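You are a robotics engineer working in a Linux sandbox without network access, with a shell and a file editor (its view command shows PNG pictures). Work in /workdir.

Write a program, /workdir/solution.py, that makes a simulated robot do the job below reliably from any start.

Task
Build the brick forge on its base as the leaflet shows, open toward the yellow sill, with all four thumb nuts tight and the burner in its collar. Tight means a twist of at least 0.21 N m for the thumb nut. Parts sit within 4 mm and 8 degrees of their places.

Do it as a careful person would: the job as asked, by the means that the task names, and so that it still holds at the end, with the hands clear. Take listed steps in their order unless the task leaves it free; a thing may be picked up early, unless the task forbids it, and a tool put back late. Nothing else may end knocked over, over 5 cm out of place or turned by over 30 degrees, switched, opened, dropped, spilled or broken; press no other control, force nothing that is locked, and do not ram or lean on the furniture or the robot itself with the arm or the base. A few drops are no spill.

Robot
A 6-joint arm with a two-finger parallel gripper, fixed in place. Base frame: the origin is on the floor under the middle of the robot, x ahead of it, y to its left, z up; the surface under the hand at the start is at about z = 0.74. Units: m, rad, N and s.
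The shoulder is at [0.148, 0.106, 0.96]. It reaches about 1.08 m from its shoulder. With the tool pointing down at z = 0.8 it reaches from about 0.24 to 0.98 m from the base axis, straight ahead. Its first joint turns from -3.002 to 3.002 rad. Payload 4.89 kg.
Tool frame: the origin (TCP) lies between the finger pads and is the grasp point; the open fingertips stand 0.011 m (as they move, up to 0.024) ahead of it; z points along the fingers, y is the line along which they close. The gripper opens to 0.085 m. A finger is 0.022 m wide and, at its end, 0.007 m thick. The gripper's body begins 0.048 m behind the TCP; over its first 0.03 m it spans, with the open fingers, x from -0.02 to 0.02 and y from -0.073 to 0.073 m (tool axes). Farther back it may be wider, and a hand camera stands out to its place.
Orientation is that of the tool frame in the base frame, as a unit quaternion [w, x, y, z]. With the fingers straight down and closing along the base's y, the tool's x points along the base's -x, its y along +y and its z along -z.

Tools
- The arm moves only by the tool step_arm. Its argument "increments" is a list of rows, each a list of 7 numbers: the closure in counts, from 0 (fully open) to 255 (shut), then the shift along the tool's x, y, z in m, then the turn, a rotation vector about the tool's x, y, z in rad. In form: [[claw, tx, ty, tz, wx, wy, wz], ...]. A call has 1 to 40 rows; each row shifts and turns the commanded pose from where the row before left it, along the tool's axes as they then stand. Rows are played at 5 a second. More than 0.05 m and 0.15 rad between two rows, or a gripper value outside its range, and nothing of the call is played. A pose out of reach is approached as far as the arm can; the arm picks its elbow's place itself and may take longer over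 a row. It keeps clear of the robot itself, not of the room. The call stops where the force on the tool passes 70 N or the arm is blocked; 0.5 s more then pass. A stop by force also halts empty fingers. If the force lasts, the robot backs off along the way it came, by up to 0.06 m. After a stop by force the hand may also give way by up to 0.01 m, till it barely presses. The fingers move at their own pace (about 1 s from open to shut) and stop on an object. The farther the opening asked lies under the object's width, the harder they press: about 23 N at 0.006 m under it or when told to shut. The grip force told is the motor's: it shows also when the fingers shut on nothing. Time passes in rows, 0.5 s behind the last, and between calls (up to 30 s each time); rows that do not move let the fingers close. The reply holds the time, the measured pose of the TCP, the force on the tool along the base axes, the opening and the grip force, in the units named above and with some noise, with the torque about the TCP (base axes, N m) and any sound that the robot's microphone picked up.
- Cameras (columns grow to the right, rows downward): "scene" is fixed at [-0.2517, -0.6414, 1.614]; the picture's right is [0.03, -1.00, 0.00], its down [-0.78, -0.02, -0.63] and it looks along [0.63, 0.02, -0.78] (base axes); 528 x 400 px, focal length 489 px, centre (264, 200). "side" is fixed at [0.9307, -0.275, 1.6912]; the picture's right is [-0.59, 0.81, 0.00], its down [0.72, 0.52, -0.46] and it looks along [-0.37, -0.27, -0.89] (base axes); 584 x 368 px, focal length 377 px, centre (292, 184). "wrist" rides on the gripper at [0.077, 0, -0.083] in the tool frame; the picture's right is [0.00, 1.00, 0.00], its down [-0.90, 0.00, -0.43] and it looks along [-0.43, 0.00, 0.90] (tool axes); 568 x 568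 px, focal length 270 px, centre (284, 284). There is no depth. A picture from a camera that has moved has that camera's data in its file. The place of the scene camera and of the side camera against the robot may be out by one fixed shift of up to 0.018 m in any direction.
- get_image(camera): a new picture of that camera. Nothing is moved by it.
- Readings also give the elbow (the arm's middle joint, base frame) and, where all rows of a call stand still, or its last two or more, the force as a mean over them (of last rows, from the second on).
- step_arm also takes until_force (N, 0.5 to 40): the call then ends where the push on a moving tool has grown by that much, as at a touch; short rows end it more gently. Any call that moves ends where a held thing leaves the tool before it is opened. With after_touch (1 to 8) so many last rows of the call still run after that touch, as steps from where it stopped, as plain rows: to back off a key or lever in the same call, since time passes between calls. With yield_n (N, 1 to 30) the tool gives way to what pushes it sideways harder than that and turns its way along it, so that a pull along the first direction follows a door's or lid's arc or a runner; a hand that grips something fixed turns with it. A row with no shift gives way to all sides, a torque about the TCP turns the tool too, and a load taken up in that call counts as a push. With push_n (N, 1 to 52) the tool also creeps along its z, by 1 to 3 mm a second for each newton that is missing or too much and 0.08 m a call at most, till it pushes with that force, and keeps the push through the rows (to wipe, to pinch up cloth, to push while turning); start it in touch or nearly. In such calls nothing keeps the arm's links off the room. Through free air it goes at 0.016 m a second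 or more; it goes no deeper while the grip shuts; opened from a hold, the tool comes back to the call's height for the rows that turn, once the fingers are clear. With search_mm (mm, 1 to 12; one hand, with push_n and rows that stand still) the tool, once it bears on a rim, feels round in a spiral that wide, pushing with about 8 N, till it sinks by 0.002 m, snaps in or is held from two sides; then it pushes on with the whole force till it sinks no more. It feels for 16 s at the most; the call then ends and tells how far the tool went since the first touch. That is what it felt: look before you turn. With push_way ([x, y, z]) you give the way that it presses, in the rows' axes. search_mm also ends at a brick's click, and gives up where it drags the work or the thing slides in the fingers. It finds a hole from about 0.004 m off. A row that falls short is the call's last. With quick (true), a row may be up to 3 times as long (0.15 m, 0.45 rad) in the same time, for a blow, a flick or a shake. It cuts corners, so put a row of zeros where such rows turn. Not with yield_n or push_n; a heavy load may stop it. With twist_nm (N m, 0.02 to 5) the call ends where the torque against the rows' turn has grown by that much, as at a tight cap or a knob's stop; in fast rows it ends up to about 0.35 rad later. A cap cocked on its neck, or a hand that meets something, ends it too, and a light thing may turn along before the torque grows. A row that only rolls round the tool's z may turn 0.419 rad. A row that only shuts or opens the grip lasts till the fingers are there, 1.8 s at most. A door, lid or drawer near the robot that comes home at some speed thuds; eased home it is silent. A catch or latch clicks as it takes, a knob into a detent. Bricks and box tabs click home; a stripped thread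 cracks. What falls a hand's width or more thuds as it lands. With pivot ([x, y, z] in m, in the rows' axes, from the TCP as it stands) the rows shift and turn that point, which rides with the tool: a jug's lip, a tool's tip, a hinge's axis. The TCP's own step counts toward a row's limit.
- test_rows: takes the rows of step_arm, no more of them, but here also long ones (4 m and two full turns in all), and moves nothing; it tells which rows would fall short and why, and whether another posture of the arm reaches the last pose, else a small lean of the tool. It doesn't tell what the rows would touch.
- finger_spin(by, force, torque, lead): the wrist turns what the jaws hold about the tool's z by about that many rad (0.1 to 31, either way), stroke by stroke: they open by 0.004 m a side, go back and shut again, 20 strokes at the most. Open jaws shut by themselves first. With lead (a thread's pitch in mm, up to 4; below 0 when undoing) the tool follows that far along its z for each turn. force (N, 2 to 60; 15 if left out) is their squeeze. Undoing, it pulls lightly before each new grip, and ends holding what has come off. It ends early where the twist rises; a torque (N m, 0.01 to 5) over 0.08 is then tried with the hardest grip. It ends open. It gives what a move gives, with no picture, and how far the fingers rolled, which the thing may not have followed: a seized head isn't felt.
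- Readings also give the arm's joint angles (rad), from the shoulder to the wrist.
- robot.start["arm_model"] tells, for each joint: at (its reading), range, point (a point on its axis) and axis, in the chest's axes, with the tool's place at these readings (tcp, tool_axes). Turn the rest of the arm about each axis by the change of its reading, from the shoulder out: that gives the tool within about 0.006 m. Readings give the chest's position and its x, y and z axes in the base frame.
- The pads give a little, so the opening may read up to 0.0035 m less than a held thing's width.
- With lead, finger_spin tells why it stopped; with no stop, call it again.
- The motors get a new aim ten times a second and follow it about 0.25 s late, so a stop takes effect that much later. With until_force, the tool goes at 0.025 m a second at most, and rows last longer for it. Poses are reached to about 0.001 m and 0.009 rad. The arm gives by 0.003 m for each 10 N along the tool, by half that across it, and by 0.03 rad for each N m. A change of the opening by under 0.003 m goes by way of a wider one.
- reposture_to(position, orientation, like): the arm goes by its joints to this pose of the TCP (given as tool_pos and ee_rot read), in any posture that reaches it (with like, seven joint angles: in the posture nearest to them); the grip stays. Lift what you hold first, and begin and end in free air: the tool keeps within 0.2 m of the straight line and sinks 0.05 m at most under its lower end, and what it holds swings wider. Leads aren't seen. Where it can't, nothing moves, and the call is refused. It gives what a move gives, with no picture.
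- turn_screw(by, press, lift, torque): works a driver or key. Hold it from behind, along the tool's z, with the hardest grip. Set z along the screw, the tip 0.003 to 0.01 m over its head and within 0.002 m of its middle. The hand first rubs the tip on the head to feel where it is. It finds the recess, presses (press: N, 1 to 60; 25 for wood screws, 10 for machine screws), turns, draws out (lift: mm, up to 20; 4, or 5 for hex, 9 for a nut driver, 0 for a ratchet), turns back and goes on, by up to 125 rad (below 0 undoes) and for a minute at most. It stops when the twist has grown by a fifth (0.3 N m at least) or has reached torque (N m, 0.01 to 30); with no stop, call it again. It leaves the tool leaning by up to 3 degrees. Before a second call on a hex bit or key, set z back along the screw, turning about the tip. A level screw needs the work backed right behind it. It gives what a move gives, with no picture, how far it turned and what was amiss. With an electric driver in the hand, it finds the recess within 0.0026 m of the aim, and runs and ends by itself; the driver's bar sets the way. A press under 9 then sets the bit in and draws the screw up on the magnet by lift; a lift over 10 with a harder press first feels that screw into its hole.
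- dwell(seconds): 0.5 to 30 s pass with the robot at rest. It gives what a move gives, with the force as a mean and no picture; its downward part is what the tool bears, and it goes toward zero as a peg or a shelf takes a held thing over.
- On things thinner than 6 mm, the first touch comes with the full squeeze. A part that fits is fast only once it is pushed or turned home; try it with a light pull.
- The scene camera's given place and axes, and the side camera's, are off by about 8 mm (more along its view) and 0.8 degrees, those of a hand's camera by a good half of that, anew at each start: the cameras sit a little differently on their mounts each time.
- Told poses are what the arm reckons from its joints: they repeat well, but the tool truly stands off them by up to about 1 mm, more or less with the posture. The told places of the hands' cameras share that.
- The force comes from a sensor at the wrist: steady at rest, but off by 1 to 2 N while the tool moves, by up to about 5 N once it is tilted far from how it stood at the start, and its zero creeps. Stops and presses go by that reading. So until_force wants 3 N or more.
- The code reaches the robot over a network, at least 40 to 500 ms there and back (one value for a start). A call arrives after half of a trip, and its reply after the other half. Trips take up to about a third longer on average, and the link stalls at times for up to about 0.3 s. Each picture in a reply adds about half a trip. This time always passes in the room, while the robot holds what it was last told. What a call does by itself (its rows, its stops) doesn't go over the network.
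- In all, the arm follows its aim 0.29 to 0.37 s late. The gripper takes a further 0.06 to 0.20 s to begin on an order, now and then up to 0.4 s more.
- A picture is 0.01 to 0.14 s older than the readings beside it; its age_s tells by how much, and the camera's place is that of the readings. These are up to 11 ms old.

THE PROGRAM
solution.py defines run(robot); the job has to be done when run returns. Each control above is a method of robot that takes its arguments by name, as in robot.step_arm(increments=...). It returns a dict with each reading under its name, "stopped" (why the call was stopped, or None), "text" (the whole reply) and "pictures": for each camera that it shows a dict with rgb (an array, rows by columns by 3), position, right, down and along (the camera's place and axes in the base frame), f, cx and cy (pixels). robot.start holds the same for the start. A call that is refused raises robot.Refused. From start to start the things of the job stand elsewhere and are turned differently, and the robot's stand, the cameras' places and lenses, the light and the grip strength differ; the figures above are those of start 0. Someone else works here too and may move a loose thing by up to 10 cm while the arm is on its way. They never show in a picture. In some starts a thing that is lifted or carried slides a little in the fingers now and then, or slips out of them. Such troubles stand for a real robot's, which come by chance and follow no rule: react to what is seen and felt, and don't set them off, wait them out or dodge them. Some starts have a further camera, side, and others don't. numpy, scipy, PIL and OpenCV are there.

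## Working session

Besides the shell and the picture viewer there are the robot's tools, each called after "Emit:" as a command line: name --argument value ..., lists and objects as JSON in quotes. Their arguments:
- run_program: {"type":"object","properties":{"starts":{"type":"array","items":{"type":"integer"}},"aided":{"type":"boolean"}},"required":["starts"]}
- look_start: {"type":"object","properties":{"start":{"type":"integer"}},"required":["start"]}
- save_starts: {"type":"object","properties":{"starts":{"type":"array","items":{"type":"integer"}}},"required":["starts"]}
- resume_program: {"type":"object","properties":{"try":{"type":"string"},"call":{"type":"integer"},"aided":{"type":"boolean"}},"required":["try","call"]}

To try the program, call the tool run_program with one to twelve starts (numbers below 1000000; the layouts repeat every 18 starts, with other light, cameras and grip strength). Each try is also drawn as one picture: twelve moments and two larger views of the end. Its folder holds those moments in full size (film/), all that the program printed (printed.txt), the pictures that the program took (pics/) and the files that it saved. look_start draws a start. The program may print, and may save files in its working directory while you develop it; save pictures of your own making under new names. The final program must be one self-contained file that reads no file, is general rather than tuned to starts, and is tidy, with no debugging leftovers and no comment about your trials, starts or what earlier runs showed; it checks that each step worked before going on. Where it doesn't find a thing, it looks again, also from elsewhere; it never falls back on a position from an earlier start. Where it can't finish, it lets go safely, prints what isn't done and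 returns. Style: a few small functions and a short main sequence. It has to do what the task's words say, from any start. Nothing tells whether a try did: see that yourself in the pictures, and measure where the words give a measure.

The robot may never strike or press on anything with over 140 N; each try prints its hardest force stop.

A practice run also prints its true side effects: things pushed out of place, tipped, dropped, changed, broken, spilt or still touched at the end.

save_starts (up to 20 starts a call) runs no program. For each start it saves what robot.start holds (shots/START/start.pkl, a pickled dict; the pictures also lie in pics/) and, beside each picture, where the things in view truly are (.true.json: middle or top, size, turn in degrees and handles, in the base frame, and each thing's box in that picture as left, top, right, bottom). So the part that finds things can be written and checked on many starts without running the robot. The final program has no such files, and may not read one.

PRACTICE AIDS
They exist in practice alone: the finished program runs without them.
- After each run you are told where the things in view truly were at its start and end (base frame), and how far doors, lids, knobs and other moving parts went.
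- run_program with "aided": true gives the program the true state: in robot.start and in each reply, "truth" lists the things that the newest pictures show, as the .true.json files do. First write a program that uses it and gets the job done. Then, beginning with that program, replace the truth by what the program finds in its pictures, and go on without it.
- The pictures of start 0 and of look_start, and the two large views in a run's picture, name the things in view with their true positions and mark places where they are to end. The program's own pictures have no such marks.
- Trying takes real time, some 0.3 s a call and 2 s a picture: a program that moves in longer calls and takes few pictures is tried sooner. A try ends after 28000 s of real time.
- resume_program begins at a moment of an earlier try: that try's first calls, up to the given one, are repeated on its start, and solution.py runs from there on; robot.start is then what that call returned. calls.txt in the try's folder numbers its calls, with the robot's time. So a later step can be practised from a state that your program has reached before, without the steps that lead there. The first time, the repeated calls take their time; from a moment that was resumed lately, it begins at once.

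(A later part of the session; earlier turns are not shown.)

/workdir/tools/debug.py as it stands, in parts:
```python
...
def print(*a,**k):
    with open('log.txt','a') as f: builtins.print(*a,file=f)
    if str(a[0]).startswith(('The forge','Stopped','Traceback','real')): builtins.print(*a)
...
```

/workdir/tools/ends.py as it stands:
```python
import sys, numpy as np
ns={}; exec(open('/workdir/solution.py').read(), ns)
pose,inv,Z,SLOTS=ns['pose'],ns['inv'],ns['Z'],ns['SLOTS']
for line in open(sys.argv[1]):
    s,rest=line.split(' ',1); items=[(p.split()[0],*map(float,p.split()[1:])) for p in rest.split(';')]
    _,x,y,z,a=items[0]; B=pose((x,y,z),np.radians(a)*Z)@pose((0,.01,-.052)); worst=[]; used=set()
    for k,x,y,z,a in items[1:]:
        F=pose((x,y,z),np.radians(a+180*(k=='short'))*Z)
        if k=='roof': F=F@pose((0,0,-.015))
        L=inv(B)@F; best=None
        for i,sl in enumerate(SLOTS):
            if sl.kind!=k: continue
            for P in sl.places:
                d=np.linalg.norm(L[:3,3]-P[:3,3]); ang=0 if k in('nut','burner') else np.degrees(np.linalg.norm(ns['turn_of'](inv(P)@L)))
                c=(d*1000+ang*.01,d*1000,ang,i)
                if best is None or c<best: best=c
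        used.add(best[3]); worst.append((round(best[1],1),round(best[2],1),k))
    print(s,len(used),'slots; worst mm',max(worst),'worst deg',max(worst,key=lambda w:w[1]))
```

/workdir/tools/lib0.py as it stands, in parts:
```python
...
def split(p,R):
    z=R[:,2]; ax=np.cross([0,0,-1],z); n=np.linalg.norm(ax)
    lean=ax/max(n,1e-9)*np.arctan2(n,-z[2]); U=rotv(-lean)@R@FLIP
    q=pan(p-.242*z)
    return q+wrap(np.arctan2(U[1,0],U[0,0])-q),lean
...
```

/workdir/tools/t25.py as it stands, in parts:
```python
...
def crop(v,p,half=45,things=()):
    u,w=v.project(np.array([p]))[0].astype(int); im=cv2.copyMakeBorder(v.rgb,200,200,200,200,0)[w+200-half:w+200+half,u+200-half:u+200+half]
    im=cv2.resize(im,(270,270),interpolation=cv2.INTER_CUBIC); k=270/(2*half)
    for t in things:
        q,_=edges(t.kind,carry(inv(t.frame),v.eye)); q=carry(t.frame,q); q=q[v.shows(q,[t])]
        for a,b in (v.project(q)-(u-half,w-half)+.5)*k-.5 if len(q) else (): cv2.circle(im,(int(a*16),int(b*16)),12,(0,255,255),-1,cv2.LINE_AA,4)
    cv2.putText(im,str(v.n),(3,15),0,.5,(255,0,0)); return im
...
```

Emit:
run_program --starts '[120,121,122,123,124,125,126,127,128,129,130,131]' --aided false

```text
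start 120: the program ran to its end; ended at 1909 s after 714 calls; force stops 0; side effects: none; picture: runs/031_start120/film.png
truly, at the start (base frame, m): forge base middle [0.478, -0.643, 0.816], turned -133.0 degrees; long brick middle [0.769, -0.466, 0.765], turned -45.0 degrees; short brick middle [0.106, -0.947, 0.756], turned -56.0 degrees; short brick middle [0.247, -0.606, 0.756], turned 33.0 degrees; medium brick middle [0.694, -0.583, 0.765], turned -45.0 degrees; medium brick middle [0.635, -0.269, 0.762], turned 80.0 degrees; plain brick middle [0.224, -0.764, 0.765], turned -177.0 degrees; long brick middle [0.853, -0.456, 0.765], turned -48.0 degrees; short brick middle [0.576, -0.465, 0.765], turned -44.0 degrees; short brick middle [0.647, -0.442, 0.765], turned -52.0 degrees; forge roof middle [0.363, -0.915, 0.785], turned -135.0 degrees; gas burner middle [0.236, -0.901, 0.81], turned 53.0 degrees; thumb nut middle [0.508, -0.401, 0.748], turned 90.0 degrees; thumb nut middle [0.449, -0.481, 0.748], turned 113.0 degrees; thumb nut middle [0.758, -0.302, 0.753], turned -36.0 degrees; thumb nut middle [0.476, -0.268, 0.748], turned -133.0 degrees
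truly, at the end (base frame, m): forge base middle [0.478, -0.642, 0.816], turned -133.0 degrees; long brick middle [0.524, -0.685, 0.78], turned -133.0 degrees; short brick middle [0.415, -0.696, 0.844], turned -43.0 degrees; short brick middle [0.528, -0.577, 0.844], turned -44.0 degrees; medium brick middle [0.541, -0.589, 0.812], turned -43.0 degrees; medium brick middle [0.429, -0.709, 0.812], turned 137.0 degrees; plain brick middle [0.522, -0.684, 0.812], turned -133.0 degrees; long brick middle [0.523, -0.686, 0.844], turned -133.0 degrees; short brick middle [0.528, -0.576, 0.78], turned -42.0 degrees; short brick middle [0.416, -0.697, 0.78], turned -43.0 degrees; forge roof middle [0.485, -0.649, 0.886], turned -133.0 degrees; gas burner middle [0.485, -0.649, 0.927], turned 88.0 degrees; thumb nut middle [0.467, -0.745, 0.89], turned 66.0 degrees; thumb nut middle [0.579, -0.625, 0.89], turned 82.0 degrees; thumb nut middle [0.503, -0.554, 0.89], turned 60.0 degrees; thumb nut middle [0.391, -0.674, 0.89], turned 161.0 degrees
short: it slipped out of the fingers
short: the fingers met something
short: the fingers met something
short: the fingers met something
nut: it is not where it was
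nut: it slipped out of the fingers
burner: it slipped out of the fingers
The forge is built.

start 121: the program ran to its end; ended at 1540 s after 552 calls; force stops 0; side effects: none; picture: runs/031_start121/film.png
truly, at the start (base frame, m): forge base middle [0.444, -0.643, 0.816], turned 122.0 degrees; long brick middle [0.698, -0.466, 0.765], turned -45.0 degrees; short brick middle [0.168, -0.734, 0.765], turned 157.0 degrees; short brick middle [0.015, -0.902, 0.756], turned 136.0 degrees; medium brick middle [0.623, -0.583, 0.765], turned -45.0 degrees; medium brick middle [0.671, -0.535, 0.765], turned -44.0 degrees; plain brick middle [0.081, -0.782, 0.764], turned 117.0 degrees; long brick middle [0.764, -0.45, 0.765], turned 131.0 degrees; short brick middle [0.436, -0.393, 0.761], turned 152.0 degrees; short brick middle [0.553, -0.417, 0.765], turned -46.0 degrees; forge roof middle [0.293, -0.915, 0.785], turned -135.0 degrees; gas burner middle [0.22, -0.605, 0.801], turned -96.0 degrees; thumb nut middle [0.565, -0.182, 0.748], turned -84.0 degrees; thumb nut middle [0.534, -0.299, 0.748], turned -73.0 degrees; thumb nut middle [0.595, -0.274, 0.752], turned 68.0 degrees; thumb nut middle [0.812, -0.362, 0.748], turned 135.0 degrees
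truly, at the end (base frame, m): forge base middle [0.444, -0.643, 0.816], turned 122.0 degrees; long brick middle [0.392, -0.676, 0.78], turned -59.0 degrees; short brick middle [0.408, -0.569, 0.78], turned -149.0 degrees; short brick middle [0.408, -0.569, 0.844], turned -148.0 degrees; medium brick middle [0.393, -0.578, 0.812], turned -148.0 degrees; medium brick middle [0.479, -0.719, 0.812], turned -148.0 degrees; plain brick middle [0.392, -0.675, 0.812], turned 122.0 degrees; long brick middle [0.391, -0.677, 0.844], turned 121.0 degrees; short brick middle [0.494, -0.709, 0.844], turned -149.0 degrees; short brick middle [0.495, -0.709, 0.78], turned -148.0 degrees; forge roof middle [0.436, -0.648, 0.886], turned -59.0 degrees; gas burner middle [0.436, -0.648, 0.927], turned -65.0 degrees; thumb nut middle [0.437, -0.551, 0.89], turned -128.0 degrees; thumb nut middle [0.434, -0.746, 0.89], turned -120.0 degrees; thumb nut middle [0.523, -0.691, 0.89], turned 24.0 degrees; thumb nut middle [0.348, -0.606, 0.89], turned 130.0 degrees
burner: it slipped out of the fingers
burner: it slipped out of the fingers
The forge is built.

start 122: the program ran to its end; ended at 1708 s after 533 calls; force stops 0; side effects: none; picture: runs/031_start122/film.png
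truly, at the start (base frame, m): forge base middle [0.485, -0.557, 0.816], turned -139.0 degrees; long brick middle [0.733, -0.36, 0.765], turned -45.0 degrees; short brick middle [0.188, -0.498, 0.756], turned 107.0 degrees; short brick middle [0.263, -0.395, 0.756], turned 1.0 degrees; medium brick middle [0.658, -0.477, 0.765], turned -45.0 degrees; medium brick middle [0.741, -0.463, 0.765], turned 126.0 degrees; plain brick middle [0.234, -0.692, 0.765], turned 49.0 degrees; long brick middle [0.725, -0.21, 0.765], turned -39.0 degrees; short brick middle [0.54, -0.359, 0.765], turned -44.0 degrees; short brick middle [0.385, -0.297, 0.756], turned -103.0 degrees; forge roof middle [0.328, -0.809, 0.785], turned -135.0 degrees; gas burner middle [0.081, -0.842, 0.755], turned 125.0 degrees; thumb nut middle [0.581, -0.042, 0.748], turned 174.0 degrees; thumb nut middle [0.583, -0.159, 0.748], turned 17.0 degrees; thumb nut middle [0.433, -0.201, 0.748], turned 104.0 degrees; thumb nut middle [0.616, -0.209, 0.757], turned -46.0 degrees
truly, at the end (base frame, m): forge base middle [0.485, -0.557, 0.816], turned -139.0 degrees; long brick middle [0.525, -0.604, 0.844], turned -139.0 degrees; short brick middle [0.418, -0.604, 0.844], turned -49.0 degrees; short brick middle [0.541, -0.497, 0.844], turned -50.0 degrees; medium brick middle [0.555, -0.511, 0.812], turned -49.0 degrees; medium brick middle [0.429, -0.618, 0.812], turned 130.0 degrees; plain brick middle [0.525, -0.603, 0.812], turned -140.0 degrees; long brick middle [0.526, -0.604, 0.78], turned -139.0 degrees; short brick middle [0.542, -0.497, 0.78], turned -49.0 degrees; short brick middle [0.418, -0.604, 0.78], turned -49.0 degrees; forge roof middle [0.491, -0.565, 0.886], turned -139.0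 degrees; gas burner middle [0.491, -0.565, 0.927], turned -147.0 degrees; thumb nut middle [0.463, -0.657, 0.89], turned 100.0 degrees; thumb nut middle [0.395, -0.578, 0.89], turned -53.0 degrees; thumb nut middle [0.587, -0.55, 0.89], turned 61.0 degrees; thumb nut middle [0.52, -0.472, 0.89], turned -82.0 degrees
plain: it is not where it was
The forge is built.

start 123: the program ran to its end; ended at 1686 s after 584 calls; force stops 0; side effects: none; picture: runs/031_start123/film.png
truly, at the start (base frame, m): forge base middle [0.377, -0.596, 0.816], turned -135.0 degrees; long brick middle [0.663, -0.431, 0.765], turned -45.0 degrees; short brick middle [-0.071, -0.852, 0.756], turned -173.0 degrees; short brick middle [0.001, -0.768, 0.762], turned 137.0 degrees; medium brick middle [0.573, -0.634, 0.762], turned 44.0 degrees; medium brick middle [0.636, -0.5, 0.765], turned -44.0 degrees; plain brick middle [0.147, -0.757, 0.765], turned 0.0 degrees; long brick middle [0.711, -0.383, 0.765], turned -45.0 degrees; short brick middle [0.489, -0.46, 0.765], turned -89.0 degrees; short brick middle [0.227, -0.449, 0.756], turned 138.0 degrees; forge roof middle [0.257, -0.88, 0.785], turned -135.0 degrees; gas burner middle [0.114, -0.876, 0.81], turned 139.0 degrees; thumb nut middle [0.673, -0.252, 0.748], turned -6.0 degrees; thumb nut middle [0.64, -0.16, 0.748], turned -22.0 degrees; thumb nut middle [0.413, -0.154, 0.748], turned 89.0 degrees; thumb nut middle [0.537, -0.386, 0.757], turned 174.0 degrees
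truly, at the end (base frame, m): forge base middle [0.377, -0.596, 0.816], turned -135.0 degrees; long brick middle [0.421, -0.64, 0.844], turned -135.0 degrees; short brick middle [0.313, -0.648, 0.844], turned -45.0 degrees; short brick middle [0.429, -0.532, 0.844], turned -45.0 degrees; medium brick middle [0.326, -0.661, 0.812], turned 135.0 degrees; medium brick middle [0.442, -0.545, 0.812], turned -44.0 degrees; plain brick middle [0.422, -0.64, 0.812], turned -134.0 degrees; long brick middle [0.421, -0.64, 0.78], turned -135.0 degrees; short brick middle [0.429, -0.531, 0.78], turned -45.0 degrees; short brick middle [0.313, -0.649, 0.78], turned -45.0 degrees; forge roof middle [0.385, -0.603, 0.886], turned -135.0 degrees; gas burner middle [0.384, -0.603, 0.927], turned 145.0 degrees; thumb nut middle [0.363, -0.698, 0.89], turned -124.0 degrees; thumb nut middle [0.479, -0.581, 0.89], turned -99.0 degrees; thumb nut middle [0.405, -0.508, 0.89], turned 18.0 degrees; thumb nut middle [0.289, -0.624, 0.89], turned 107.0 degrees
plain: it slipped out of the fingers
burner: it slipped out of the fingers
The forge is built.

start 124: the program ran to its end; ended at 1540 s after 536 calls; force stops 0; side effects: none; picture: runs/031_start124/film.png
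truly, at the start (base frame, m): forge base middle [0.451, -0.542, 0.816], turned -134.0 degrees; long brick middle [0.851, -0.361, 0.765], turned 134.0 degrees; short brick middle [0.201, -0.744, 0.765], turned 172.0 degrees; short brick middle [0.246, -0.615, 0.765], turned 179.0 degrees; medium brick middle [0.636, -0.479, 0.765], turned 151.0 degrees; medium brick middle [0.68, -0.373, 0.765], turned 132.0 degrees; plain brick middle [0.097, -0.675, 0.762], turned -166.0 degrees; long brick middle [0.875, -0.308, 0.756], turned 136.0 degrees; short brick middle [0.793, -0.444, 0.765], turned -142.0 degrees; short brick middle [0.472, -0.08, 0.756], turned -41.0 degrees; forge roof middle [0.328, -0.809, 0.785], turned -135.0 degrees; gas burner middle [0.276, -0.482, 0.801], turned -142.0 degrees; thumb nut middle [0.737, -0.284, 0.757], turned -58.0 degrees; thumb nut middle [0.735, -0.144, 0.748], turned 84.0 degrees; thumb nut middle [0.654, -0.248, 0.757], turned 34.0 degrees; thumb nut middle [0.369, -0.346, 0.748], turned -65.0 degrees
truly, at the end (base frame, m): forge base middle [0.451, -0.541, 0.816], turned -134.0 degrees; long brick middle [0.496, -0.585, 0.78], turned 46.0 degrees; short brick middle [0.502, -0.477, 0.844], turned -44.0 degrees; short brick middle [0.389, -0.594, 0.78], turned -43.0 degrees; medium brick middle [0.401, -0.608, 0.812], turned 136.0 degrees; medium brick middle [0.515, -0.488, 0.812], turned 136.0 degrees; plain brick middle [0.496, -0.584, 0.812], turned -134.0 degrees; long brick middle [0.496, -0.585, 0.844], turned 47.0 degrees; short brick middle [0.387, -0.595, 0.844], turned -44.0 degrees; short brick middle [0.501, -0.476, 0.78], turned -43.0 degrees; forge roof middle [0.458, -0.549, 0.886], turned -134.0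 degrees; gas burner middle [0.457, -0.549, 0.927], turned -118.0 degrees; thumb nut middle [0.364, -0.572, 0.89], turned -122.0 degrees; thumb nut middle [0.477, -0.453, 0.89], turned 10.0 degrees; thumb nut middle [0.439, -0.644, 0.89], turned -45.0 degrees; thumb nut middle [0.552, -0.525, 0.89], turned -107.0 degrees
roof: it slipped out of the fingers
The forge is built.

start 125: the program ran to its end; ended at 1682 s after 551 calls; force stops 0; side effects: none; picture: runs/031_start125/film.png
truly, at the start (base frame, m): forge base middle [0.639, -0.056, 0.816], turned -85.0 degrees; long brick middle [0.685, 0.398, 0.756], turned -177.0 degrees; short brick middle [0.62, -0.32, 0.765], turned 119.0 degrees; short brick middle [0.484, -0.286, 0.761], turned 161.0 degrees; medium brick middle [0.753, 0.128, 0.765], turned 0.0 degrees; medium brick middle [0.7, 0.227, 0.765], turned 3.0 degrees; plain brick middle [0.591, -0.533, 0.756], turned -2.0 degrees; long brick middle [0.723, 0.332, 0.765], turned 0.0 degrees; short brick middle [0.44, -0.059, 0.756], turned -116.0 degrees; short brick middle [0.442, 0.095, 0.756], turned -25.0 degrees; forge roof middle [0.754, -0.34, 0.785], turned -90.0 degrees; gas burner middle [0.462, -0.433, 0.757], turned 90.0 degrees; thumb nut middle [0.446, 0.368, 0.748], turned 92.0 degrees; thumb nut middle [0.559, 0.191, 0.757], turned -32.0 degrees; thumb nut middle [0.466, 0.174, 0.748], turned -24.0 degrees; thumb nut middle [0.784, 0.005, 0.748], turned -98.0 degrees
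truly, at the end (base frame, m): forge base middle [0.639, -0.056, 0.816], turned -85.0 degrees; long brick middle [0.701, -0.051, 0.844], turned 95.0 degrees; short brick middle [0.636, -0.139, 0.78], turned 5.0 degrees; short brick middle [0.624, 0.026, 0.78], turned 5.0 degrees; medium brick middle [0.643, 0.027, 0.812], turned 5.0 degrees; medium brick middle [0.655, -0.138, 0.812], turned 4.0 degrees; plain brick middle [0.702, -0.052, 0.812], turned -85.0 degrees; long brick middle [0.701, -0.051, 0.78], turned -86.0 degrees; short brick middle [0.637, -0.139, 0.844], turned 5.0 degrees; short brick middle [0.624, 0.025, 0.844], turned 4.0 degrees; forge roof middle [0.65, -0.056, 0.886], turned -85.0 degrees; gas burner middle [0.65, -0.056, 0.927], turned -161.0 degrees; thumb nut middle [0.694, 0.031, 0.89], turned 16.0 degrees; thumb nut middle [0.604, -0.141, 0.89], turned -101.0 degrees; thumb nut middle [0.707, -0.133, 0.89], turned -97.0 degrees; thumb nut middle [0.59, 0.022, 0.89], turned -2.0 degrees
The forge is built.

start 126: the program ran to its end; ended at 1800 s after 593 calls; force stops 0; side effects: none; picture: runs/031_start126/film.png
truly, at the start (base frame, m): forge base middle [0.523, -0.642, 0.816], turned 136.0 degrees; long brick middle [0.769, -0.466, 0.765], turned -45.0 degrees; short brick middle [0.119, -0.941, 0.756], turned 127.0 degrees; short brick middle [0.348, -0.695, 0.764], turned 86.0 degrees; medium brick middle [0.886, -0.423, 0.762], turned -46.0 degrees; medium brick middle [0.742, -0.535, 0.765], turned -44.0 degrees; plain brick middle [0.133, -0.769, 0.761], turned 3.0 degrees; long brick middle [0.725, -0.316, 0.765], turned -50.0 degrees; short brick middle [0.296, -0.558, 0.756], turned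 48.0 degrees; short brick middle [0.578, -0.444, 0.765], turned 129.0 degrees; forge roof middle [0.363, -0.915, 0.785], turned -135.0 degrees; gas burner middle [0.211, -0.635, 0.801], turned 51.0 degrees; thumb nut middle [0.445, -0.457, 0.748], turned -46.0 degrees; thumb nut middle [0.733, -0.188, 0.748], turned -23.0 degrees; thumb nut middle [0.586, -0.294, 0.748], turned 7.0 degrees; thumb nut middle [0.514, -0.339, 0.748], turned -165.0 degrees
truly, at the end (base frame, m): forge base middle [0.523, -0.642, 0.816], turned 135.0 degrees; long brick middle [0.48, -0.687, 0.78], turned 135.0 degrees; short brick middle [0.471, -0.578, 0.844], turned -134.0 degrees; short brick middle [0.471, -0.577, 0.78], turned -135.0 degrees; medium brick middle [0.457, -0.591, 0.812], turned -135.0 degrees; medium brick middle [0.574, -0.706, 0.812], turned -134.0 degrees; plain brick middle [0.479, -0.686, 0.812], turned 136.0 degrees; long brick middle [0.479, -0.686, 0.844], turned -44.0 degrees; short brick middle [0.587, -0.694, 0.78], turned -135.0 degrees; short brick middle [0.588, -0.694, 0.844], turned -135.0 degrees; forge roof middle [0.517, -0.65, 0.886], turned -45.0 degrees; gas burner middle [0.516, -0.649, 0.927], turned 65.0 degrees; thumb nut middle [0.537, -0.744, 0.89], turned -79.0 degrees; thumb nut middle [0.421, -0.628, 0.89], turned -101.0 degrees; thumb nut middle [0.611, -0.67, 0.89], turned -22.0 degrees; thumb nut middle [0.494, -0.554, 0.89], turned 163.0 degrees
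The forge is built.

start 127: the program ran to its end; ended at 1660 s after 615 calls; force stops 0; side effects: none; picture: runs/031_start127/film.png
truly, at the start (base frame, m): forge base middle [0.448, -0.667, 0.816], turned -135.0 degrees; long brick middle [0.733, -0.501, 0.765], turned -45.0 degrees; short brick middle [0.531, -0.781, 0.756], turned 35.0 degrees; short brick middle [0.04, -0.953, 0.756], turned -129.0 degrees; medium brick middle [0.658, -0.619, 0.765], turned -45.0 degrees; medium brick middle [0.706, -0.571, 0.765], turned -44.0 degrees; plain brick middle [0.257, -0.798, 0.765], turned 21.0 degrees; long brick middle [0.772, -0.412, 0.765], turned -45.0 degrees; short brick middle [0.499, -0.373, 0.756], turned 56.0 degrees; short brick middle [0.585, -0.415, 0.765], turned -128.0 degrees; forge roof middle [0.328, -0.95, 0.785], turned -135.0 degrees; gas burner middle [0.103, -1.017, 0.801], turned 170.0 degrees; thumb nut middle [0.578, -0.306, 0.748], turned -149.0 degrees; thumb nut middle [0.487, -0.505, 0.753], turned -15.0 degrees; thumb nut middle [0.691, -0.223, 0.748], turned 130.0 degrees; thumb nut middle [0.532, -0.206, 0.748], turned -135.0 degrees
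truly, at the end (base frame, m): forge base middle [0.447, -0.666, 0.816], turned -135.0 degrees; long brick middle [0.492, -0.711, 0.78], turned -135.0 degrees; short brick middle [0.498, -0.602, 0.844], turned -45.0 degrees; short brick middle [0.383, -0.718, 0.844], turned -45.0 degrees; medium brick middle [0.397, -0.732, 0.812], turned -45.0 degrees; medium brick middle [0.514, -0.615, 0.812], turned -45.0 degrees; plain brick middle [0.491, -0.711, 0.812], turned 45.0 degrees; long brick middle [0.491, -0.709, 0.844], turned -135.0 degrees; short brick middle [0.384, -0.719, 0.78], turned -45.0 degrees; short brick middle [0.5, -0.602, 0.78], turned -45.0 degrees; forge roof middle [0.456, -0.673, 0.886], turned -135.0 degrees; gas burner middle [0.455, -0.673, 0.927], turned -159.0 degrees; thumb nut middle [0.476, -0.579, 0.89], turned -179.0 degrees; thumb nut middle [0.36, -0.695, 0.89], turned 18.0 degrees; thumb nut middle [0.549, -0.652, 0.89], turned 52.0 degrees; thumb nut middle [0.434, -0.768, 0.89], turned 152.0 degrees
The forge is built.

start 128: the program ran to its end; ended at 1742 s after 593 calls; force stops 0; side effects: none; picture: runs/031_start128/film.png
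truly, at the start (base frame, m): forge base middle [0.463, -0.699, 0.816], turned -136.0 degrees; long brick middle [0.698, -0.466, 0.765], turned -45.0 degrees; short brick middle [0.016, -0.863, 0.762], turned 9.0 degrees; short brick middle [0.164, -0.558, 0.756], turned 168.0 degrees; medium brick middle [0.282, -0.55, 0.756], turned 124.0 degrees; medium brick middle [0.671, -0.535, 0.765], turned -44.0 degrees; plain brick middle [0.08, -0.705, 0.756], turned -136.0 degrees; long brick middle [0.782, -0.475, 0.765], turned -46.0 degrees; short brick middle [0.527, -0.455, 0.765], turned -86.0 degrees; short brick middle [0.446, -0.337, 0.756], turned -105.0 degrees; forge roof middle [0.293, -0.915, 0.785], turned -135.0 degrees; gas burner middle [0.062, -0.955, 0.801], turned 106.0 degrees; thumb nut middle [0.822, -0.385, 0.748], turned 130.0 degrees; thumb nut middle [0.604, -0.358, 0.757], turned 89.0 degrees; thumb nut middle [0.608, -0.262, 0.753], turned -151.0 degrees; thumb nut middle [0.356, -0.453, 0.748], turned -161.0 degrees
truly, at the end (base frame, m): forge base middle [0.462, -0.698, 0.816], turned -136.0 degrees; long brick middle [0.506, -0.743, 0.78], turned -136.0 degrees; short brick middle [0.397, -0.749, 0.844], turned -46.0 degrees; short brick middle [0.397, -0.749, 0.78], turned -46.0 degrees; medium brick middle [0.41, -0.762, 0.812], turned 133.0 degrees; medium brick middle [0.529, -0.647, 0.812], turned -46.0 degrees; plain brick middle [0.505, -0.74, 0.812], turned -137.0 degrees; long brick middle [0.505, -0.743, 0.844], turned -136.0 degrees; short brick middle [0.515, -0.634, 0.844], turned -47.0 degrees; short brick middle [0.516, -0.635, 0.78], turned -46.0 degrees; forge roof middle [0.469, -0.706, 0.886], turned -136.0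 degrees; gas burner middle [0.469, -0.705, 0.927], turned 120.0 degrees; thumb nut middle [0.374, -0.725, 0.89], turned 61.0 degrees; thumb nut middle [0.446, -0.8, 0.89], turned 11.0 degrees; thumb nut middle [0.492, -0.611, 0.89], turned 165.0 degrees; thumb nut middle [0.564, -0.686, 0.89], turned 168.0 degrees
short: it is not where it was
The forge is built.

start 129: the program ran to its end; ended at 1573 s after 553 calls; force stops 0; side effects: none; picture: runs/031_start129/film.png
truly, at the start (base frame, m): forge base middle [0.62, -0.065, 0.816], turned -95.0 degrees; long brick middle [0.723, 0.264, 0.765], turned 0.0 degrees; short brick middle [0.584, -0.318, 0.765], turned 0.0 degrees; short brick middle [0.594, -0.392, 0.765], turned 177.0 degrees; medium brick middle [0.787, 0.068, 0.763], turned 103.0 degrees; medium brick middle [0.753, 0.196, 0.765], turned 1.0 degrees; plain brick middle [0.569, -0.542, 0.761], turned -135.0 degrees; long brick middle [0.763, 0.357, 0.765], turned 173.0 degrees; short brick middle [0.567, 0.187, 0.765], turned 72.0 degrees; short brick middle [0.506, 0.407, 0.756], turned -170.0 degrees; forge roof middle [0.751, -0.36, 0.785], turned -91.0 degrees; gas burner middle [0.458, -0.232, 0.801], turned 76.0 degrees; thumb nut middle [0.642, 0.196, 0.757], turned 135.0 degrees; thumb nut middle [0.474, 0.039, 0.748], turned 164.0 degrees; thumb nut middle [0.641, 0.108, 0.757], turned 142.0 degrees; thumb nut middle [0.475, 0.204, 0.748], turned -130.0 degrees
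truly, at the end (base frame, m): forge base middle [0.62, -0.065, 0.816], turned -95.0 degrees; long brick middle [0.681, -0.071, 0.78], turned 85.0 degrees; short brick middle [0.617, 0.017, 0.78], turned -5.0 degrees; short brick middle [0.618, 0.018, 0.844], turned -5.0 degrees; medium brick middle [0.623, -0.148, 0.812], turned 175.0 degrees; medium brick middle [0.636, 0.016, 0.812], turned -5.0 degrees; plain brick middle [0.681, -0.071, 0.812], turned -95.0 degrees; long brick middle [0.682, -0.07, 0.844], turned 85.0 degrees; short brick middle [0.604, -0.145, 0.78], turned -5.0 degrees; short brick middle [0.605, -0.146, 0.844], turned -5.0 degrees; forge roof middle [0.63, -0.066, 0.886], turned -95.0 degrees; gas burner middle [0.63, -0.066, 0.927], turned 98.0 degrees; thumb nut middle [0.688, 0.012, 0.89], turned 99.0 degrees; thumb nut middle [0.584, 0.02, 0.89], turned 127.0 degrees; thumb nut middle [0.675, -0.152, 0.89], turned 151.0 degrees; thumb nut middle [0.571, -0.143, 0.89], turned 158.0 degrees
short: it is not where it was
The forge is built.

start 130: the program ran to its end; ended at 1564 s after 549 calls; force stops 0; side effects: none; picture: runs/031_start130/film.png
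truly, at the start (base frame, m): forge base middle [0.421, -0.555, 0.816], turned -132.0 degrees; long brick middle [0.698, -0.395, 0.765], turned -45.0 degrees; short brick middle [0.161, -0.499, 0.756], turned -114.0 degrees; short brick middle [0.194, -0.719, 0.765], turned -12.0 degrees; medium brick middle [0.623, -0.513, 0.765], turned -45.0 degrees; medium brick middle [0.671, -0.465, 0.765], turned -44.0 degrees; plain brick middle [0.007, -0.794, 0.762], turned -153.0 degrees; long brick middle [0.746, -0.347, 0.765], turned -45.0 degrees; short brick middle [0.505, -0.395, 0.765], turned -44.0 degrees; short brick middle [0.553, -0.346, 0.765], turned -46.0 degrees; forge roof middle [0.293, -0.844, 0.785], turned -135.0 degrees; gas burner middle [0.01, -0.649, 0.801], turned -13.0 degrees; thumb nut middle [0.481, -0.113, 0.748], turned -33.0 degrees; thumb nut middle [0.661, -0.22, 0.757], turned 20.0 degrees; thumb nut middle [0.312, -0.305, 0.748], turned 92.0 degrees; thumb nut middle [0.519, -0.231, 0.748], turned -33.0 degrees
truly, at the end (base frame, m): forge base middle [0.42, -0.555, 0.816], turned -132.0 degrees; long brick middle [0.466, -0.596, 0.844], turned -132.0 degrees; short brick middle [0.47, -0.488, 0.844], turned -42.0 degrees; short brick middle [0.359, -0.61, 0.844], turned -42.0 degrees; medium brick middle [0.372, -0.622, 0.812], turned -43.0 degrees; medium brick middle [0.483, -0.5, 0.812], turned -42.0 degrees; plain brick middle [0.465, -0.595, 0.812], turned 48.0 degrees; long brick middle [0.466, -0.596, 0.78], turned -132.0 degrees; short brick middle [0.359, -0.61, 0.78], turned -42.0 degrees; short brick middle [0.469, -0.487, 0.78], turned -42.0 degrees; forge roof middle [0.428, -0.561, 0.886], turned -132.0 degrees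; gas burner middle [0.428, -0.561, 0.927], turned -52.0 degrees; thumb nut middle [0.334, -0.587, 0.89], turned -94.0 degrees; thumb nut middle [0.521, -0.535, 0.89], turned -57.0 degrees; thumb nut middle [0.444, -0.466, 0.89], turned 68.0 degrees; thumb nut middle [0.411, -0.657, 0.89], turned -99.0 degrees
The forge is built.

start 131: the program ran to its end; ended at 1983 s after 614 calls; force stops 0; side effects: none; picture: runs/031_start131/film.png
truly, at the start (base frame, m): forge base middle [0.472, -0.484, 0.816], turned -136.0 degrees; long brick middle [0.769, -0.325, 0.765], turned -45.0 degrees; short brick middle [0.316, -0.364, 0.756], turned 50.0 degrees; short brick middle [0.156, -0.549, 0.756], turned -112.0 degrees; medium brick middle [0.686, -0.489, 0.764], turned -133.0 degrees; medium brick middle [0.742, -0.394, 0.765], turned -44.0 degrees; plain brick middle [0.083, -0.786, 0.756], turned -41.0 degrees; long brick middle [0.576, -0.203, 0.763], turned 144.0 degrees; short brick middle [0.576, -0.324, 0.765], turned -44.0 degrees; short brick middle [0.441, -0.246, 0.756], turned -142.0 degrees; forge roof middle [0.363, -0.774, 0.785], turned -135.0 degrees; gas burner middle [0.261, -0.729, 0.81], turned 150.0 degrees; thumb nut middle [0.658, -0.41, 0.757], turned 87.0 degrees; thumb nut middle [0.924, -0.244, 0.748], turned 135.0 degrees; thumb nut middle [0.496, -0.269, 0.748], turned -42.0 degrees; thumb nut middle [0.843, -0.197, 0.748], turned -58.0 degrees
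truly, at the end (base frame, m): forge base middle [0.472, -0.483, 0.816], turned -136.0 degrees; long brick middle [0.515, -0.528, 0.844], turned -136.0 degrees; short brick middle [0.407, -0.536, 0.844], turned -46.0 degrees; short brick middle [0.407, -0.535, 0.78], turned -46.0 degrees; medium brick middle [0.538, -0.433, 0.812], turned -45.0 degrees; medium brick middle [0.42, -0.547, 0.812], turned -46.0 degrees; plain brick middle [0.516, -0.529, 0.812], turned -136.0 degrees; long brick middle [0.515, -0.528, 0.78], turned 44.0 degrees; short brick middle [0.523, -0.42, 0.78], turned -45.0 degrees; short brick middle [0.524, -0.419, 0.844], turned -46.0 degrees; forge roof middle [0.479, -0.49, 0.886], turned -136.0 degrees; gas burner middle [0.479, -0.49, 0.927], turned 176.0 degrees; thumb nut middle [0.574, -0.47, 0.89], turned 50.0 degrees; thumb nut middle [0.384, -0.511, 0.89], turned 70.0 degrees; thumb nut middle [0.456, -0.585, 0.89], turned -69.0 degrees; thumb nut middle [0.501, -0.396, 0.89], turned 179.0 degrees
short: it slipped out of the fingers
nut: it slipped out of the fingers
The forge is built.
```

```bash
cd /workdir && cat > tools/ends031.txt <<'EOF'
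120 base .478 -.642 .816 -133; long .524 -.685 .78 -133; short .415 -.696 .844 -43; short .528 -.577 .844 -44; medium .541 -.589 .812 -43; medium .429 -.709 .812 137; plain .522 -.684 .812 -133; long .523 -.686 .844 -133; short .528 -.576 .78 -42; short .416 -.697 .78 -43; roof .485 -.649 .886 -133; burner .485 -.649 .927 0; nut .467 -.745 .89 0; nut .579 -.625 .89 0; nut .503 -.554 .89 0; nut .391 -.674 .89 0
121 base .444 -.643 .816 122; long .392 -.676 .78 -59; short .408 -.569 .78 -149; short .408 -.569 .844 -148; medium .393 -.578 .812 -148; medium .479 -.719 .812 -148; plain .392 -.675 .812 122; long .391 -.677 .844 121; short .494 -.709 .844 -149; short .495 -.709 .78 -148; roof .436 -.648 .886 -59; burner .436 -.648 .927 0; nut .437 -.551 .89 0; nut .434 -.746 .89 0; nut .523 -.691 .89 0; nut .348 -.606 .89 0
122 base .485 -.557 .816 -139; long .525 -.604 .844 -139; short .418 -.604 .844 -49; short .541 -.497 .844 -50; medium .555 -.511 .812 -49; medium .429 -.618 .812 130; plain .525 -.603 .812 -140; long .526 -.604 .78 -139; short .542 -.497 .78 -49; short .418 -.604 .78 -49; roof .491 -.565 .886 -139; burner .491 -.565 .927 0; nut .463 -.657 .89 0; nut .395 -.578 .89 0; nut .587 -.55 .89 0; nut .52 -.472 .89 0
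123 base .377 -.596 .816 -135; long .421 -.64 .844 -135; short .313 -.648 .844 -45; short .429 -.532 .844 -45; medium .326 -.661 .812 135; medium .442 -.545 .812 -44; plain .422 -.64 .812 -134; long .421 -.64 .78 -135; short .429 -.531 .78 -45; short .313 -.649 .78 -45; roof .385 -.603 .886 -135; burner .384 -.603 .927 0; nut .363 -.698 .89 0; nut .479 -.581 .89 0; nut .405 -.508 .89 0; nut .289 -.624 .89 0
124 base .451 -.541 .816 -134; long .496 -.585 .78 46; short .502 -.477 .844 -44; short .389 -.594 .78 -43; medium .401 -.608 .812 136; medium .515 -.488 .812 136; plain .496 -.584 .812 -134; long .496 -.585 .844 47; short .387 -.595 .844 -44; short .501 -.476 .78 -43; roof .458 -.549 .886 -134; burner .457 -.549 .927 0; nut .364 -.572 .89 0; nut .477 -.453 .89 0; nut .439 -.644 .89 0; nut .552 -.525 .89 0
125 base .639 -.056 .816 -85; long .701 -.051 .844 95; short .636 -.139 .78 5; short .624 .026 .78 5; medium .643 .027 .812 5; medium .655 -.138 .812 4; plain .702 -.052 .812 -85; long .701 -.051 .78 -86; short .637 -.139 .844 5; short .624 .025 .844 4; roof .65 -.056 .886 -85; burner .65 -.056 .927 0; nut .694 .031 .89 0; nut .604 -.141 .89 0; nut .707 -.133 .89 0; nut .59 .022 .89 0
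126 base .523 -.642 .816 135; long .48 -.687 .78 135; short .471 -.578 .844 -134; short .471 -.577 .78 -135; medium .457 -.591 .812 -135; medium .574 -.706 .812 -134; plain .479 -.686 .812 136; long .479 -.686 .844 -44; short .587 -.694 .78 -135; short .588 -.694 .844 -135; roof .517 -.65 .886 -45; burner .516 -.649 .927 0; nut .537 -.744 .89 0; nut .421 -.628 .89 0; nut .611 -.67 .89 0; nut .494 -.554 .89 0
127 base .447 -.666 .816 -135; long .492 -.711 .78 -135; short .498 -.602 .844 -45; short .383 -.718 .844 -45; medium .397 -.732 .812 -45; medium .514 -.615 .812 -45; plain .491 -.711 .812 45; long .491 -.709 .844 -135; short .384 -.719 .78 -45; short .5 -.602 .78 -45; roof .456 -.673 .886 -135; burner .455 -.673 .927 0; nut .476 -.579 .89 0; nut .36 -.695 .89 0; nut .549 -.652 .89 0; nut .434 -.768 .89 0
128 base .462 -.698 .816 -136; long .506 -.743 .78 -136; short .397 -.749 .844 -46; short .397 -.749 .78 -46; medium .41 -.762 .812 133; medium .529 -.647 .812 -46; plain .505 -.74 .812 -137; long .505 -.743 .844 -136; short .515 -.634 .844 -47; short .516 -.635 .78 -46; roof .469 -.706 .886 -136; burner .469 -.705 .927 0; nut .374 -.725 .89 0; nut .446 -.8 .89 0; nut .492 -.611 .89 0; nut .564 -.686 .89 0
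129 base .62 -.065 .816 -95; long .681 -.071 .78 85; short .617 .017 .78 -5; short .618 .018 .844 -5; medium .623 -.148 .812 175; medium .636 .016 .812 -5; plain .681 -.071 .812 -95; long .682 -.07 .844 85; short .604 -.145 .78 -5; short .605 -.146 .844 -5; roof .63 -.066 .886 -95; burner .63 -.066 .927 0; nut .688 .012 .89 0; nut .584 .02 .89 0; nut .675 -.152 .89 0; nut .571 -.143 .89 0
130 base .42 -.555 .816 -132; long .466 -.596 .844 -132; short .47 -.488 .844 -42; short .359 -.61 .844 -42; medium .372 -.622 .812 -43; medium .483 -.5 .812 -42; plain .465 -.595 .812 48; long .466 -.596 .78 -132; short .359 -.61 .78 -42; short .469 -.487 .78 -42; roof .428 -.561 .886 -132; burner .428 -.561 .927 0; nut .334 -.587 .89 0; nut .521 -.535 .89 0; nut .444 -.466 .89 0; nut .411 -.657 .89 0
131 base .472 -.483 .816 -136; long .515 -.528 .844 -136; short .407 -.536 .844 -46; short .407 -.535 .78 -46; medium .538 -.433 .812 -45; medium .42 -.547 .812 -46; plain .516 -.529 .812 -136; long .515 -.528 .78 44; short .523 -.42 .78 -45; short .524 -.419 .844 -46; roof .479 -.49 .886 -136; burner .479 -.49 .927 0; nut .574 -.47 .89 0; nut .384 -.511 .89 0; nut .456 -.585 .89 0; nut .501 -.396 .89 0
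EOF
python3 tools/ends.py tools/ends031.txt | sed 's/np.float64//g'
for d in runs/030_start* runs/031_start*; do echo -n "$(basename $d):$(grep -c finger_spin $d/calls.txt) "; cmp -s $d/solution.py solution.py || echo DIFFERENT; done; echo
cat runs/03[01]_start*/printed.txt | sed 's/^[a-z]*: //' | sort | uniq -c
echo slips in: $(grep -l slipped runs/03[01]_start*/printed.txt | wc -l); echo moved in: $(grep -l 'not where' runs/03[01]_start*/printed.txt | wc -l)
python3 - <<'EOF'
from PIL import Image
ims=[Image.open(f'/workdir/runs/031_start{s}/film.png') for s in range(120,132)]
W=Image.new('RGB',(4*440,3*300))
for i,im in enumerate(ims):
    W.paste(im.crop((988,400,1280,600)).resize((440,300),Image.LANCZOS),((i%4)*440,(i//4)*300))
W.save('/workdir/v/ends031.png')
EOF
grep -n '#' solution.py | grep -v -- '-----' | cut -c1-170; grep -n -e 'import' -e 'open(' -e 'pickle' -e 'print(' solution.py
```

```text
120 15 slots; worst mm ((1.8), (0.0), 'long') worst deg ((0.8), (1.0), 'short')
121 15 slots; worst mm ((1.2), (1.0), 'short') worst deg ((0.6), (1.0), 'long')
122 15 slots; worst mm ((1.6), (0.0), 'medium') worst deg ((0.4), (1.0), 'short')
123 15 slots; worst mm ((1.2), (1.0), 'plain') worst deg ((0.1), (1.0), 'medium')
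124 15 slots; worst mm ((1.9), 0, 'burner') worst deg ((1.1), (1.0), 'short')
125 15 slots; worst mm ((1.9), (0.0), 'plain') worst deg ((1.6), (1.0), 'medium')
126 15 slots; worst mm ((1.4), (0.0), 'roof') worst deg ((0.0), (1.0), 'short')
127 15 slots; worst mm ((1.9), (0.0), 'roof') worst deg ((1.6), (0.0), 'long')
128 15 slots; worst mm ((2.6), (1.0), 'plain') worst deg ((0.2), (1.0), 'medium')
129 15 slots; worst mm ((1.7), (0.0), 'short') worst deg ((1.0), (0.0), 'long')
130 15 slots; worst mm ((1.8), (0.0), 'plain') worst deg ((0.8), (1.0), 'medium')
131 15 slots; worst mm ((2.2), (0.0), 'short') worst deg ((0.2), (1.0), 'medium')
030_start108:10 030_start109:11 030_start110:11 030_start111:10 030_start112:10 030_start113:10 030_start114:11 030_start115:10 030_start116:10 030_start117:11 030_start118:10 030_start119:11 031_start120:10 031_start121:10 031_start122:10 031_start123:10 031_start124:10 031_start125:10 031_start126:10 031_start127:10 031_start128:11 031_start129:10 031_start130:10 031_start131:10 
     24 The forge is built.
     10 it is not where it was
     14 it slipped out of the fingers
      3 the fingers met something
slips in: 8
moved in: 10
99:# Solids and the rims of holes (x, y, z, radius in mm).  The base has its sill toward -y.
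115:# The first solid's log colour ratios (red / green, green / blue) less the bench's, and their spread.
190:                    # Faces that are seen edge-on show no edges of their own.
220:WIDE, NARROW = (10, 7, 5, 3, 2, 2), (5, 3, 2, 2)  # How far edges are looked for, in pixels, round by round.
396:        # Brass is yellow, or pale and bright where it glints.
507:        # The joints stick a little, so that one reading tells the commanded pose only in part.
630:            # Lying flat is likeliest, and a nut that is upside down has all the edges of an upright one and more.
681:# A round head's height (mm), the tool's greatest lean on it (degrees), and the holds: cost, mm aside, mm back.
855:# Poses of the tool against the base: ahead, to the left, above the bench, turned and leaning.
860:# Where a search goes: the turn of the tool, and the spot ahead and to the left.
1051:    # A part that offers no grip may have been seen wrongly, so it has to be found anew.
6:import contextlib
7:import functools
8:import itertools
9:from collections import Counter, namedtuple
11:import cv2
12:import numpy as np
13:from scipy import ndimage
14:from scipy.optimize import least_squares
15:from scipy.spatial.transform import Rotation
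1224:        print(f"{slot.kind}: {trouble}")
1306:        print(f"Stopped: {trouble}")
1312:    print("Not done: " + ", ".join(undone) if undone else "The forge is built.")
```

View /workdir/runs/031_start120/film.png

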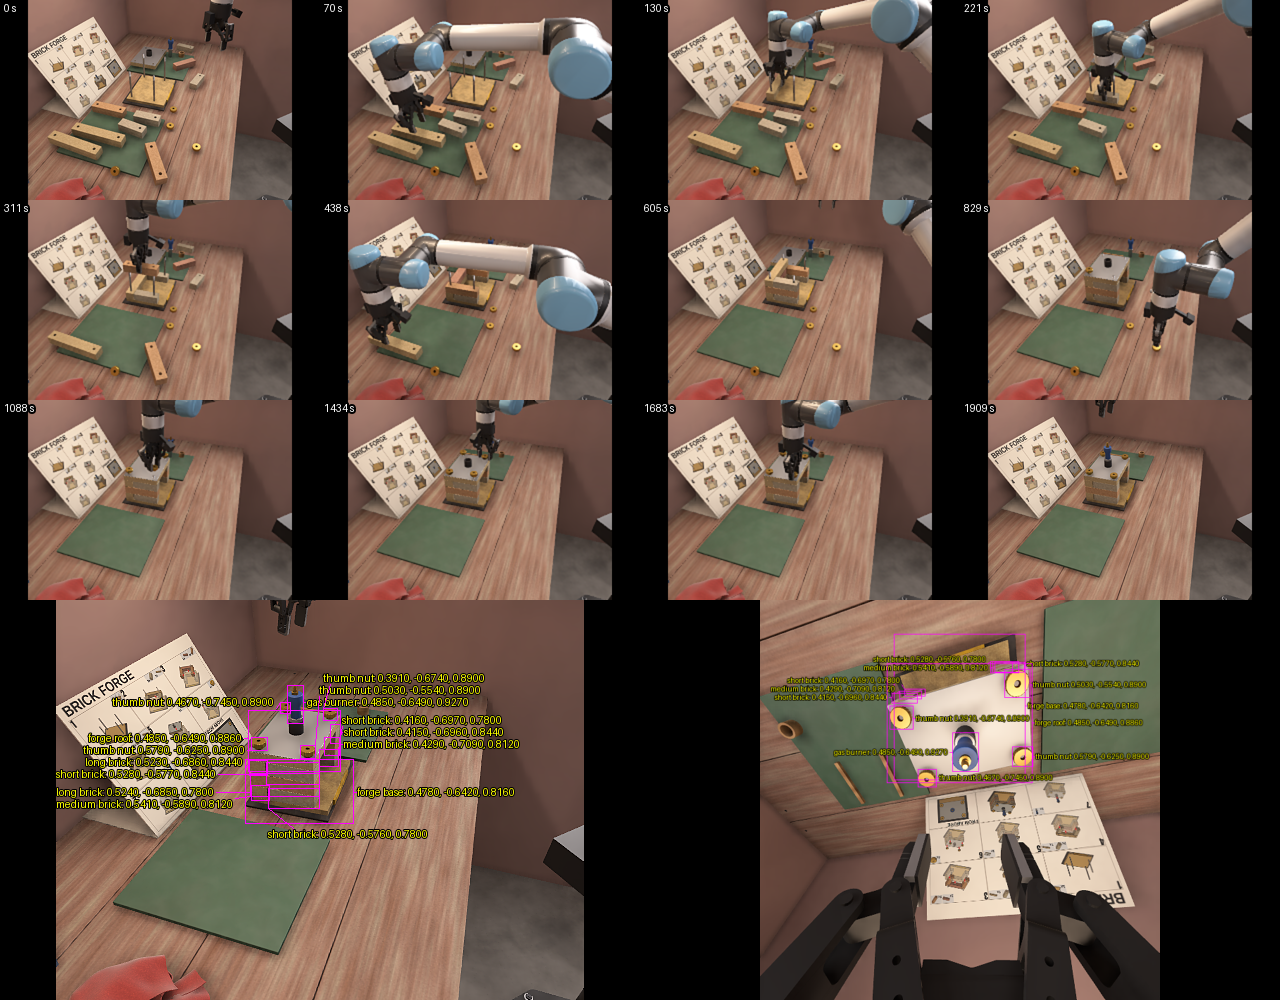

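```bash
cd /workdir && ls runs/031_start120/pics | wc -l; ls runs/031_start120/film; grep -n -i -e 'stop' -e 'force' runs/031_start120/calls.txt | head; ls runs/031_start120/pics | head -5; awk '$2>470 && $2<720 && /get_image/' runs/031_start120/calls.txt | tr '\n' ';'
```

```text
368
00_0s.png
01_70s.png
02_130s.png
03_221s.png
04_311s.png
05_438s.png
06_605s.png
07_829s.png
08_1088s.png
09_1434s.png
10_1683s.png
11_1909s.png
000_scene.json
000_scene.png
000_side.json
000_side.png
000_wrist.json
251 477.6 s get_image;259 486.8 s get_image;262 490.7 s get_image;265 498.9 s get_image;267 500.6 s get_image;273 513.2 s get_image;275 515.1 s get_image;279 521.0 s get_image;287 531.0 s get_image;289 538.3 s get_image;297 547.2 s get_image;300 551.2 s get_image;303 557.5 s get_image;305 559.2 s get_image;312 572.3 s get_image;315 578.5 s get_image;318 583.9 s get_image;321 591.9 s get_image;323 593.5 s get_image;327 600.6 s get_image;330 606.8 s get_image;333 612.2 s get_image;336 617.8 s get_image;338 619.5 s get_image;342 626.2 s get_image;345 632.6 s get_image;348 638.0 s get_image;351 648.0 s get_image;353 649.6 s get_image;357 656.6 s get_image;360 663.2 s get_image;363 668.6 s get_image;366 674.0 s get_image;368 675.6 s get_image;374 687.9 s get_image;376 689.7 s get_image;380 694.9 s get_image;382 696.7 s get_image;384 698.5 s get_image;388 704.7 s get_image;396 717.8 s get_image;
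```

View /workdir/v/ends031.png

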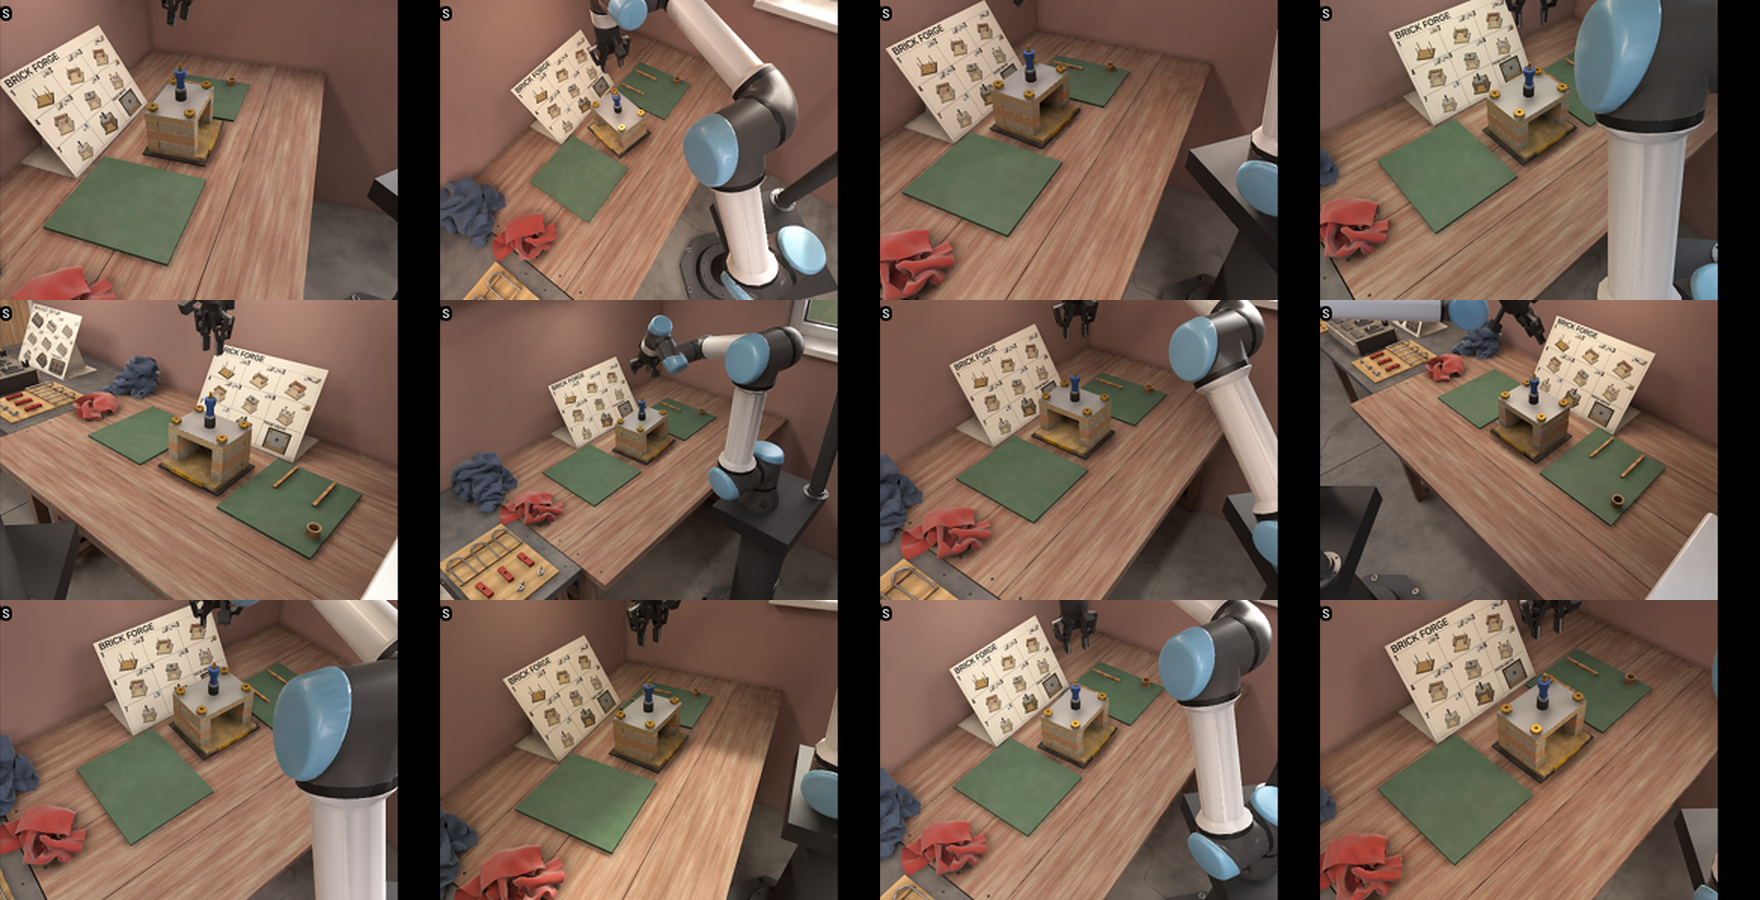

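```bash
cd /workdir && python3 - <<'EOF'
from PIL import Image, ImageDraw
import glob,re
calls=[l.split() for l in open('runs/031_start120/calls.txt') if 'get_image' in l]
pics=sorted(glob.glob('runs/031_start120/pics/*_wrist.png'))
print(len(calls),len(pics),pics[:4])
want=[303,305,312,315,321,323,327,336,338,342,351,353,357,366,368]
idx={int(c[0]):i for i,c in enumerate(calls)}
off=len(pics)-len(calls)
W=Image.new('RGB',(5*360,3*360))
for k,n in enumerate(want):
    im=Image.open(pics[idx[n]+off]).convert('RGB').resize((360,360),Image.LANCZOS)
    ImageDraw.Draw(im).text((4,4),f'{n} {calls[idx[n]][1]}s',fill='yellow')
    W.paste(im,((k%5)*360,(k//5)*360))
W.save('v/met120.png')
EOF
```

```text
181 182 ['runs/031_start120/pics/000_wrist.png', 'runs/031_start120/pics/002_wrist.png', 'runs/031_start120/pics/005_wrist.png', 'runs/031_start120/pics/007_wrist.png']
```

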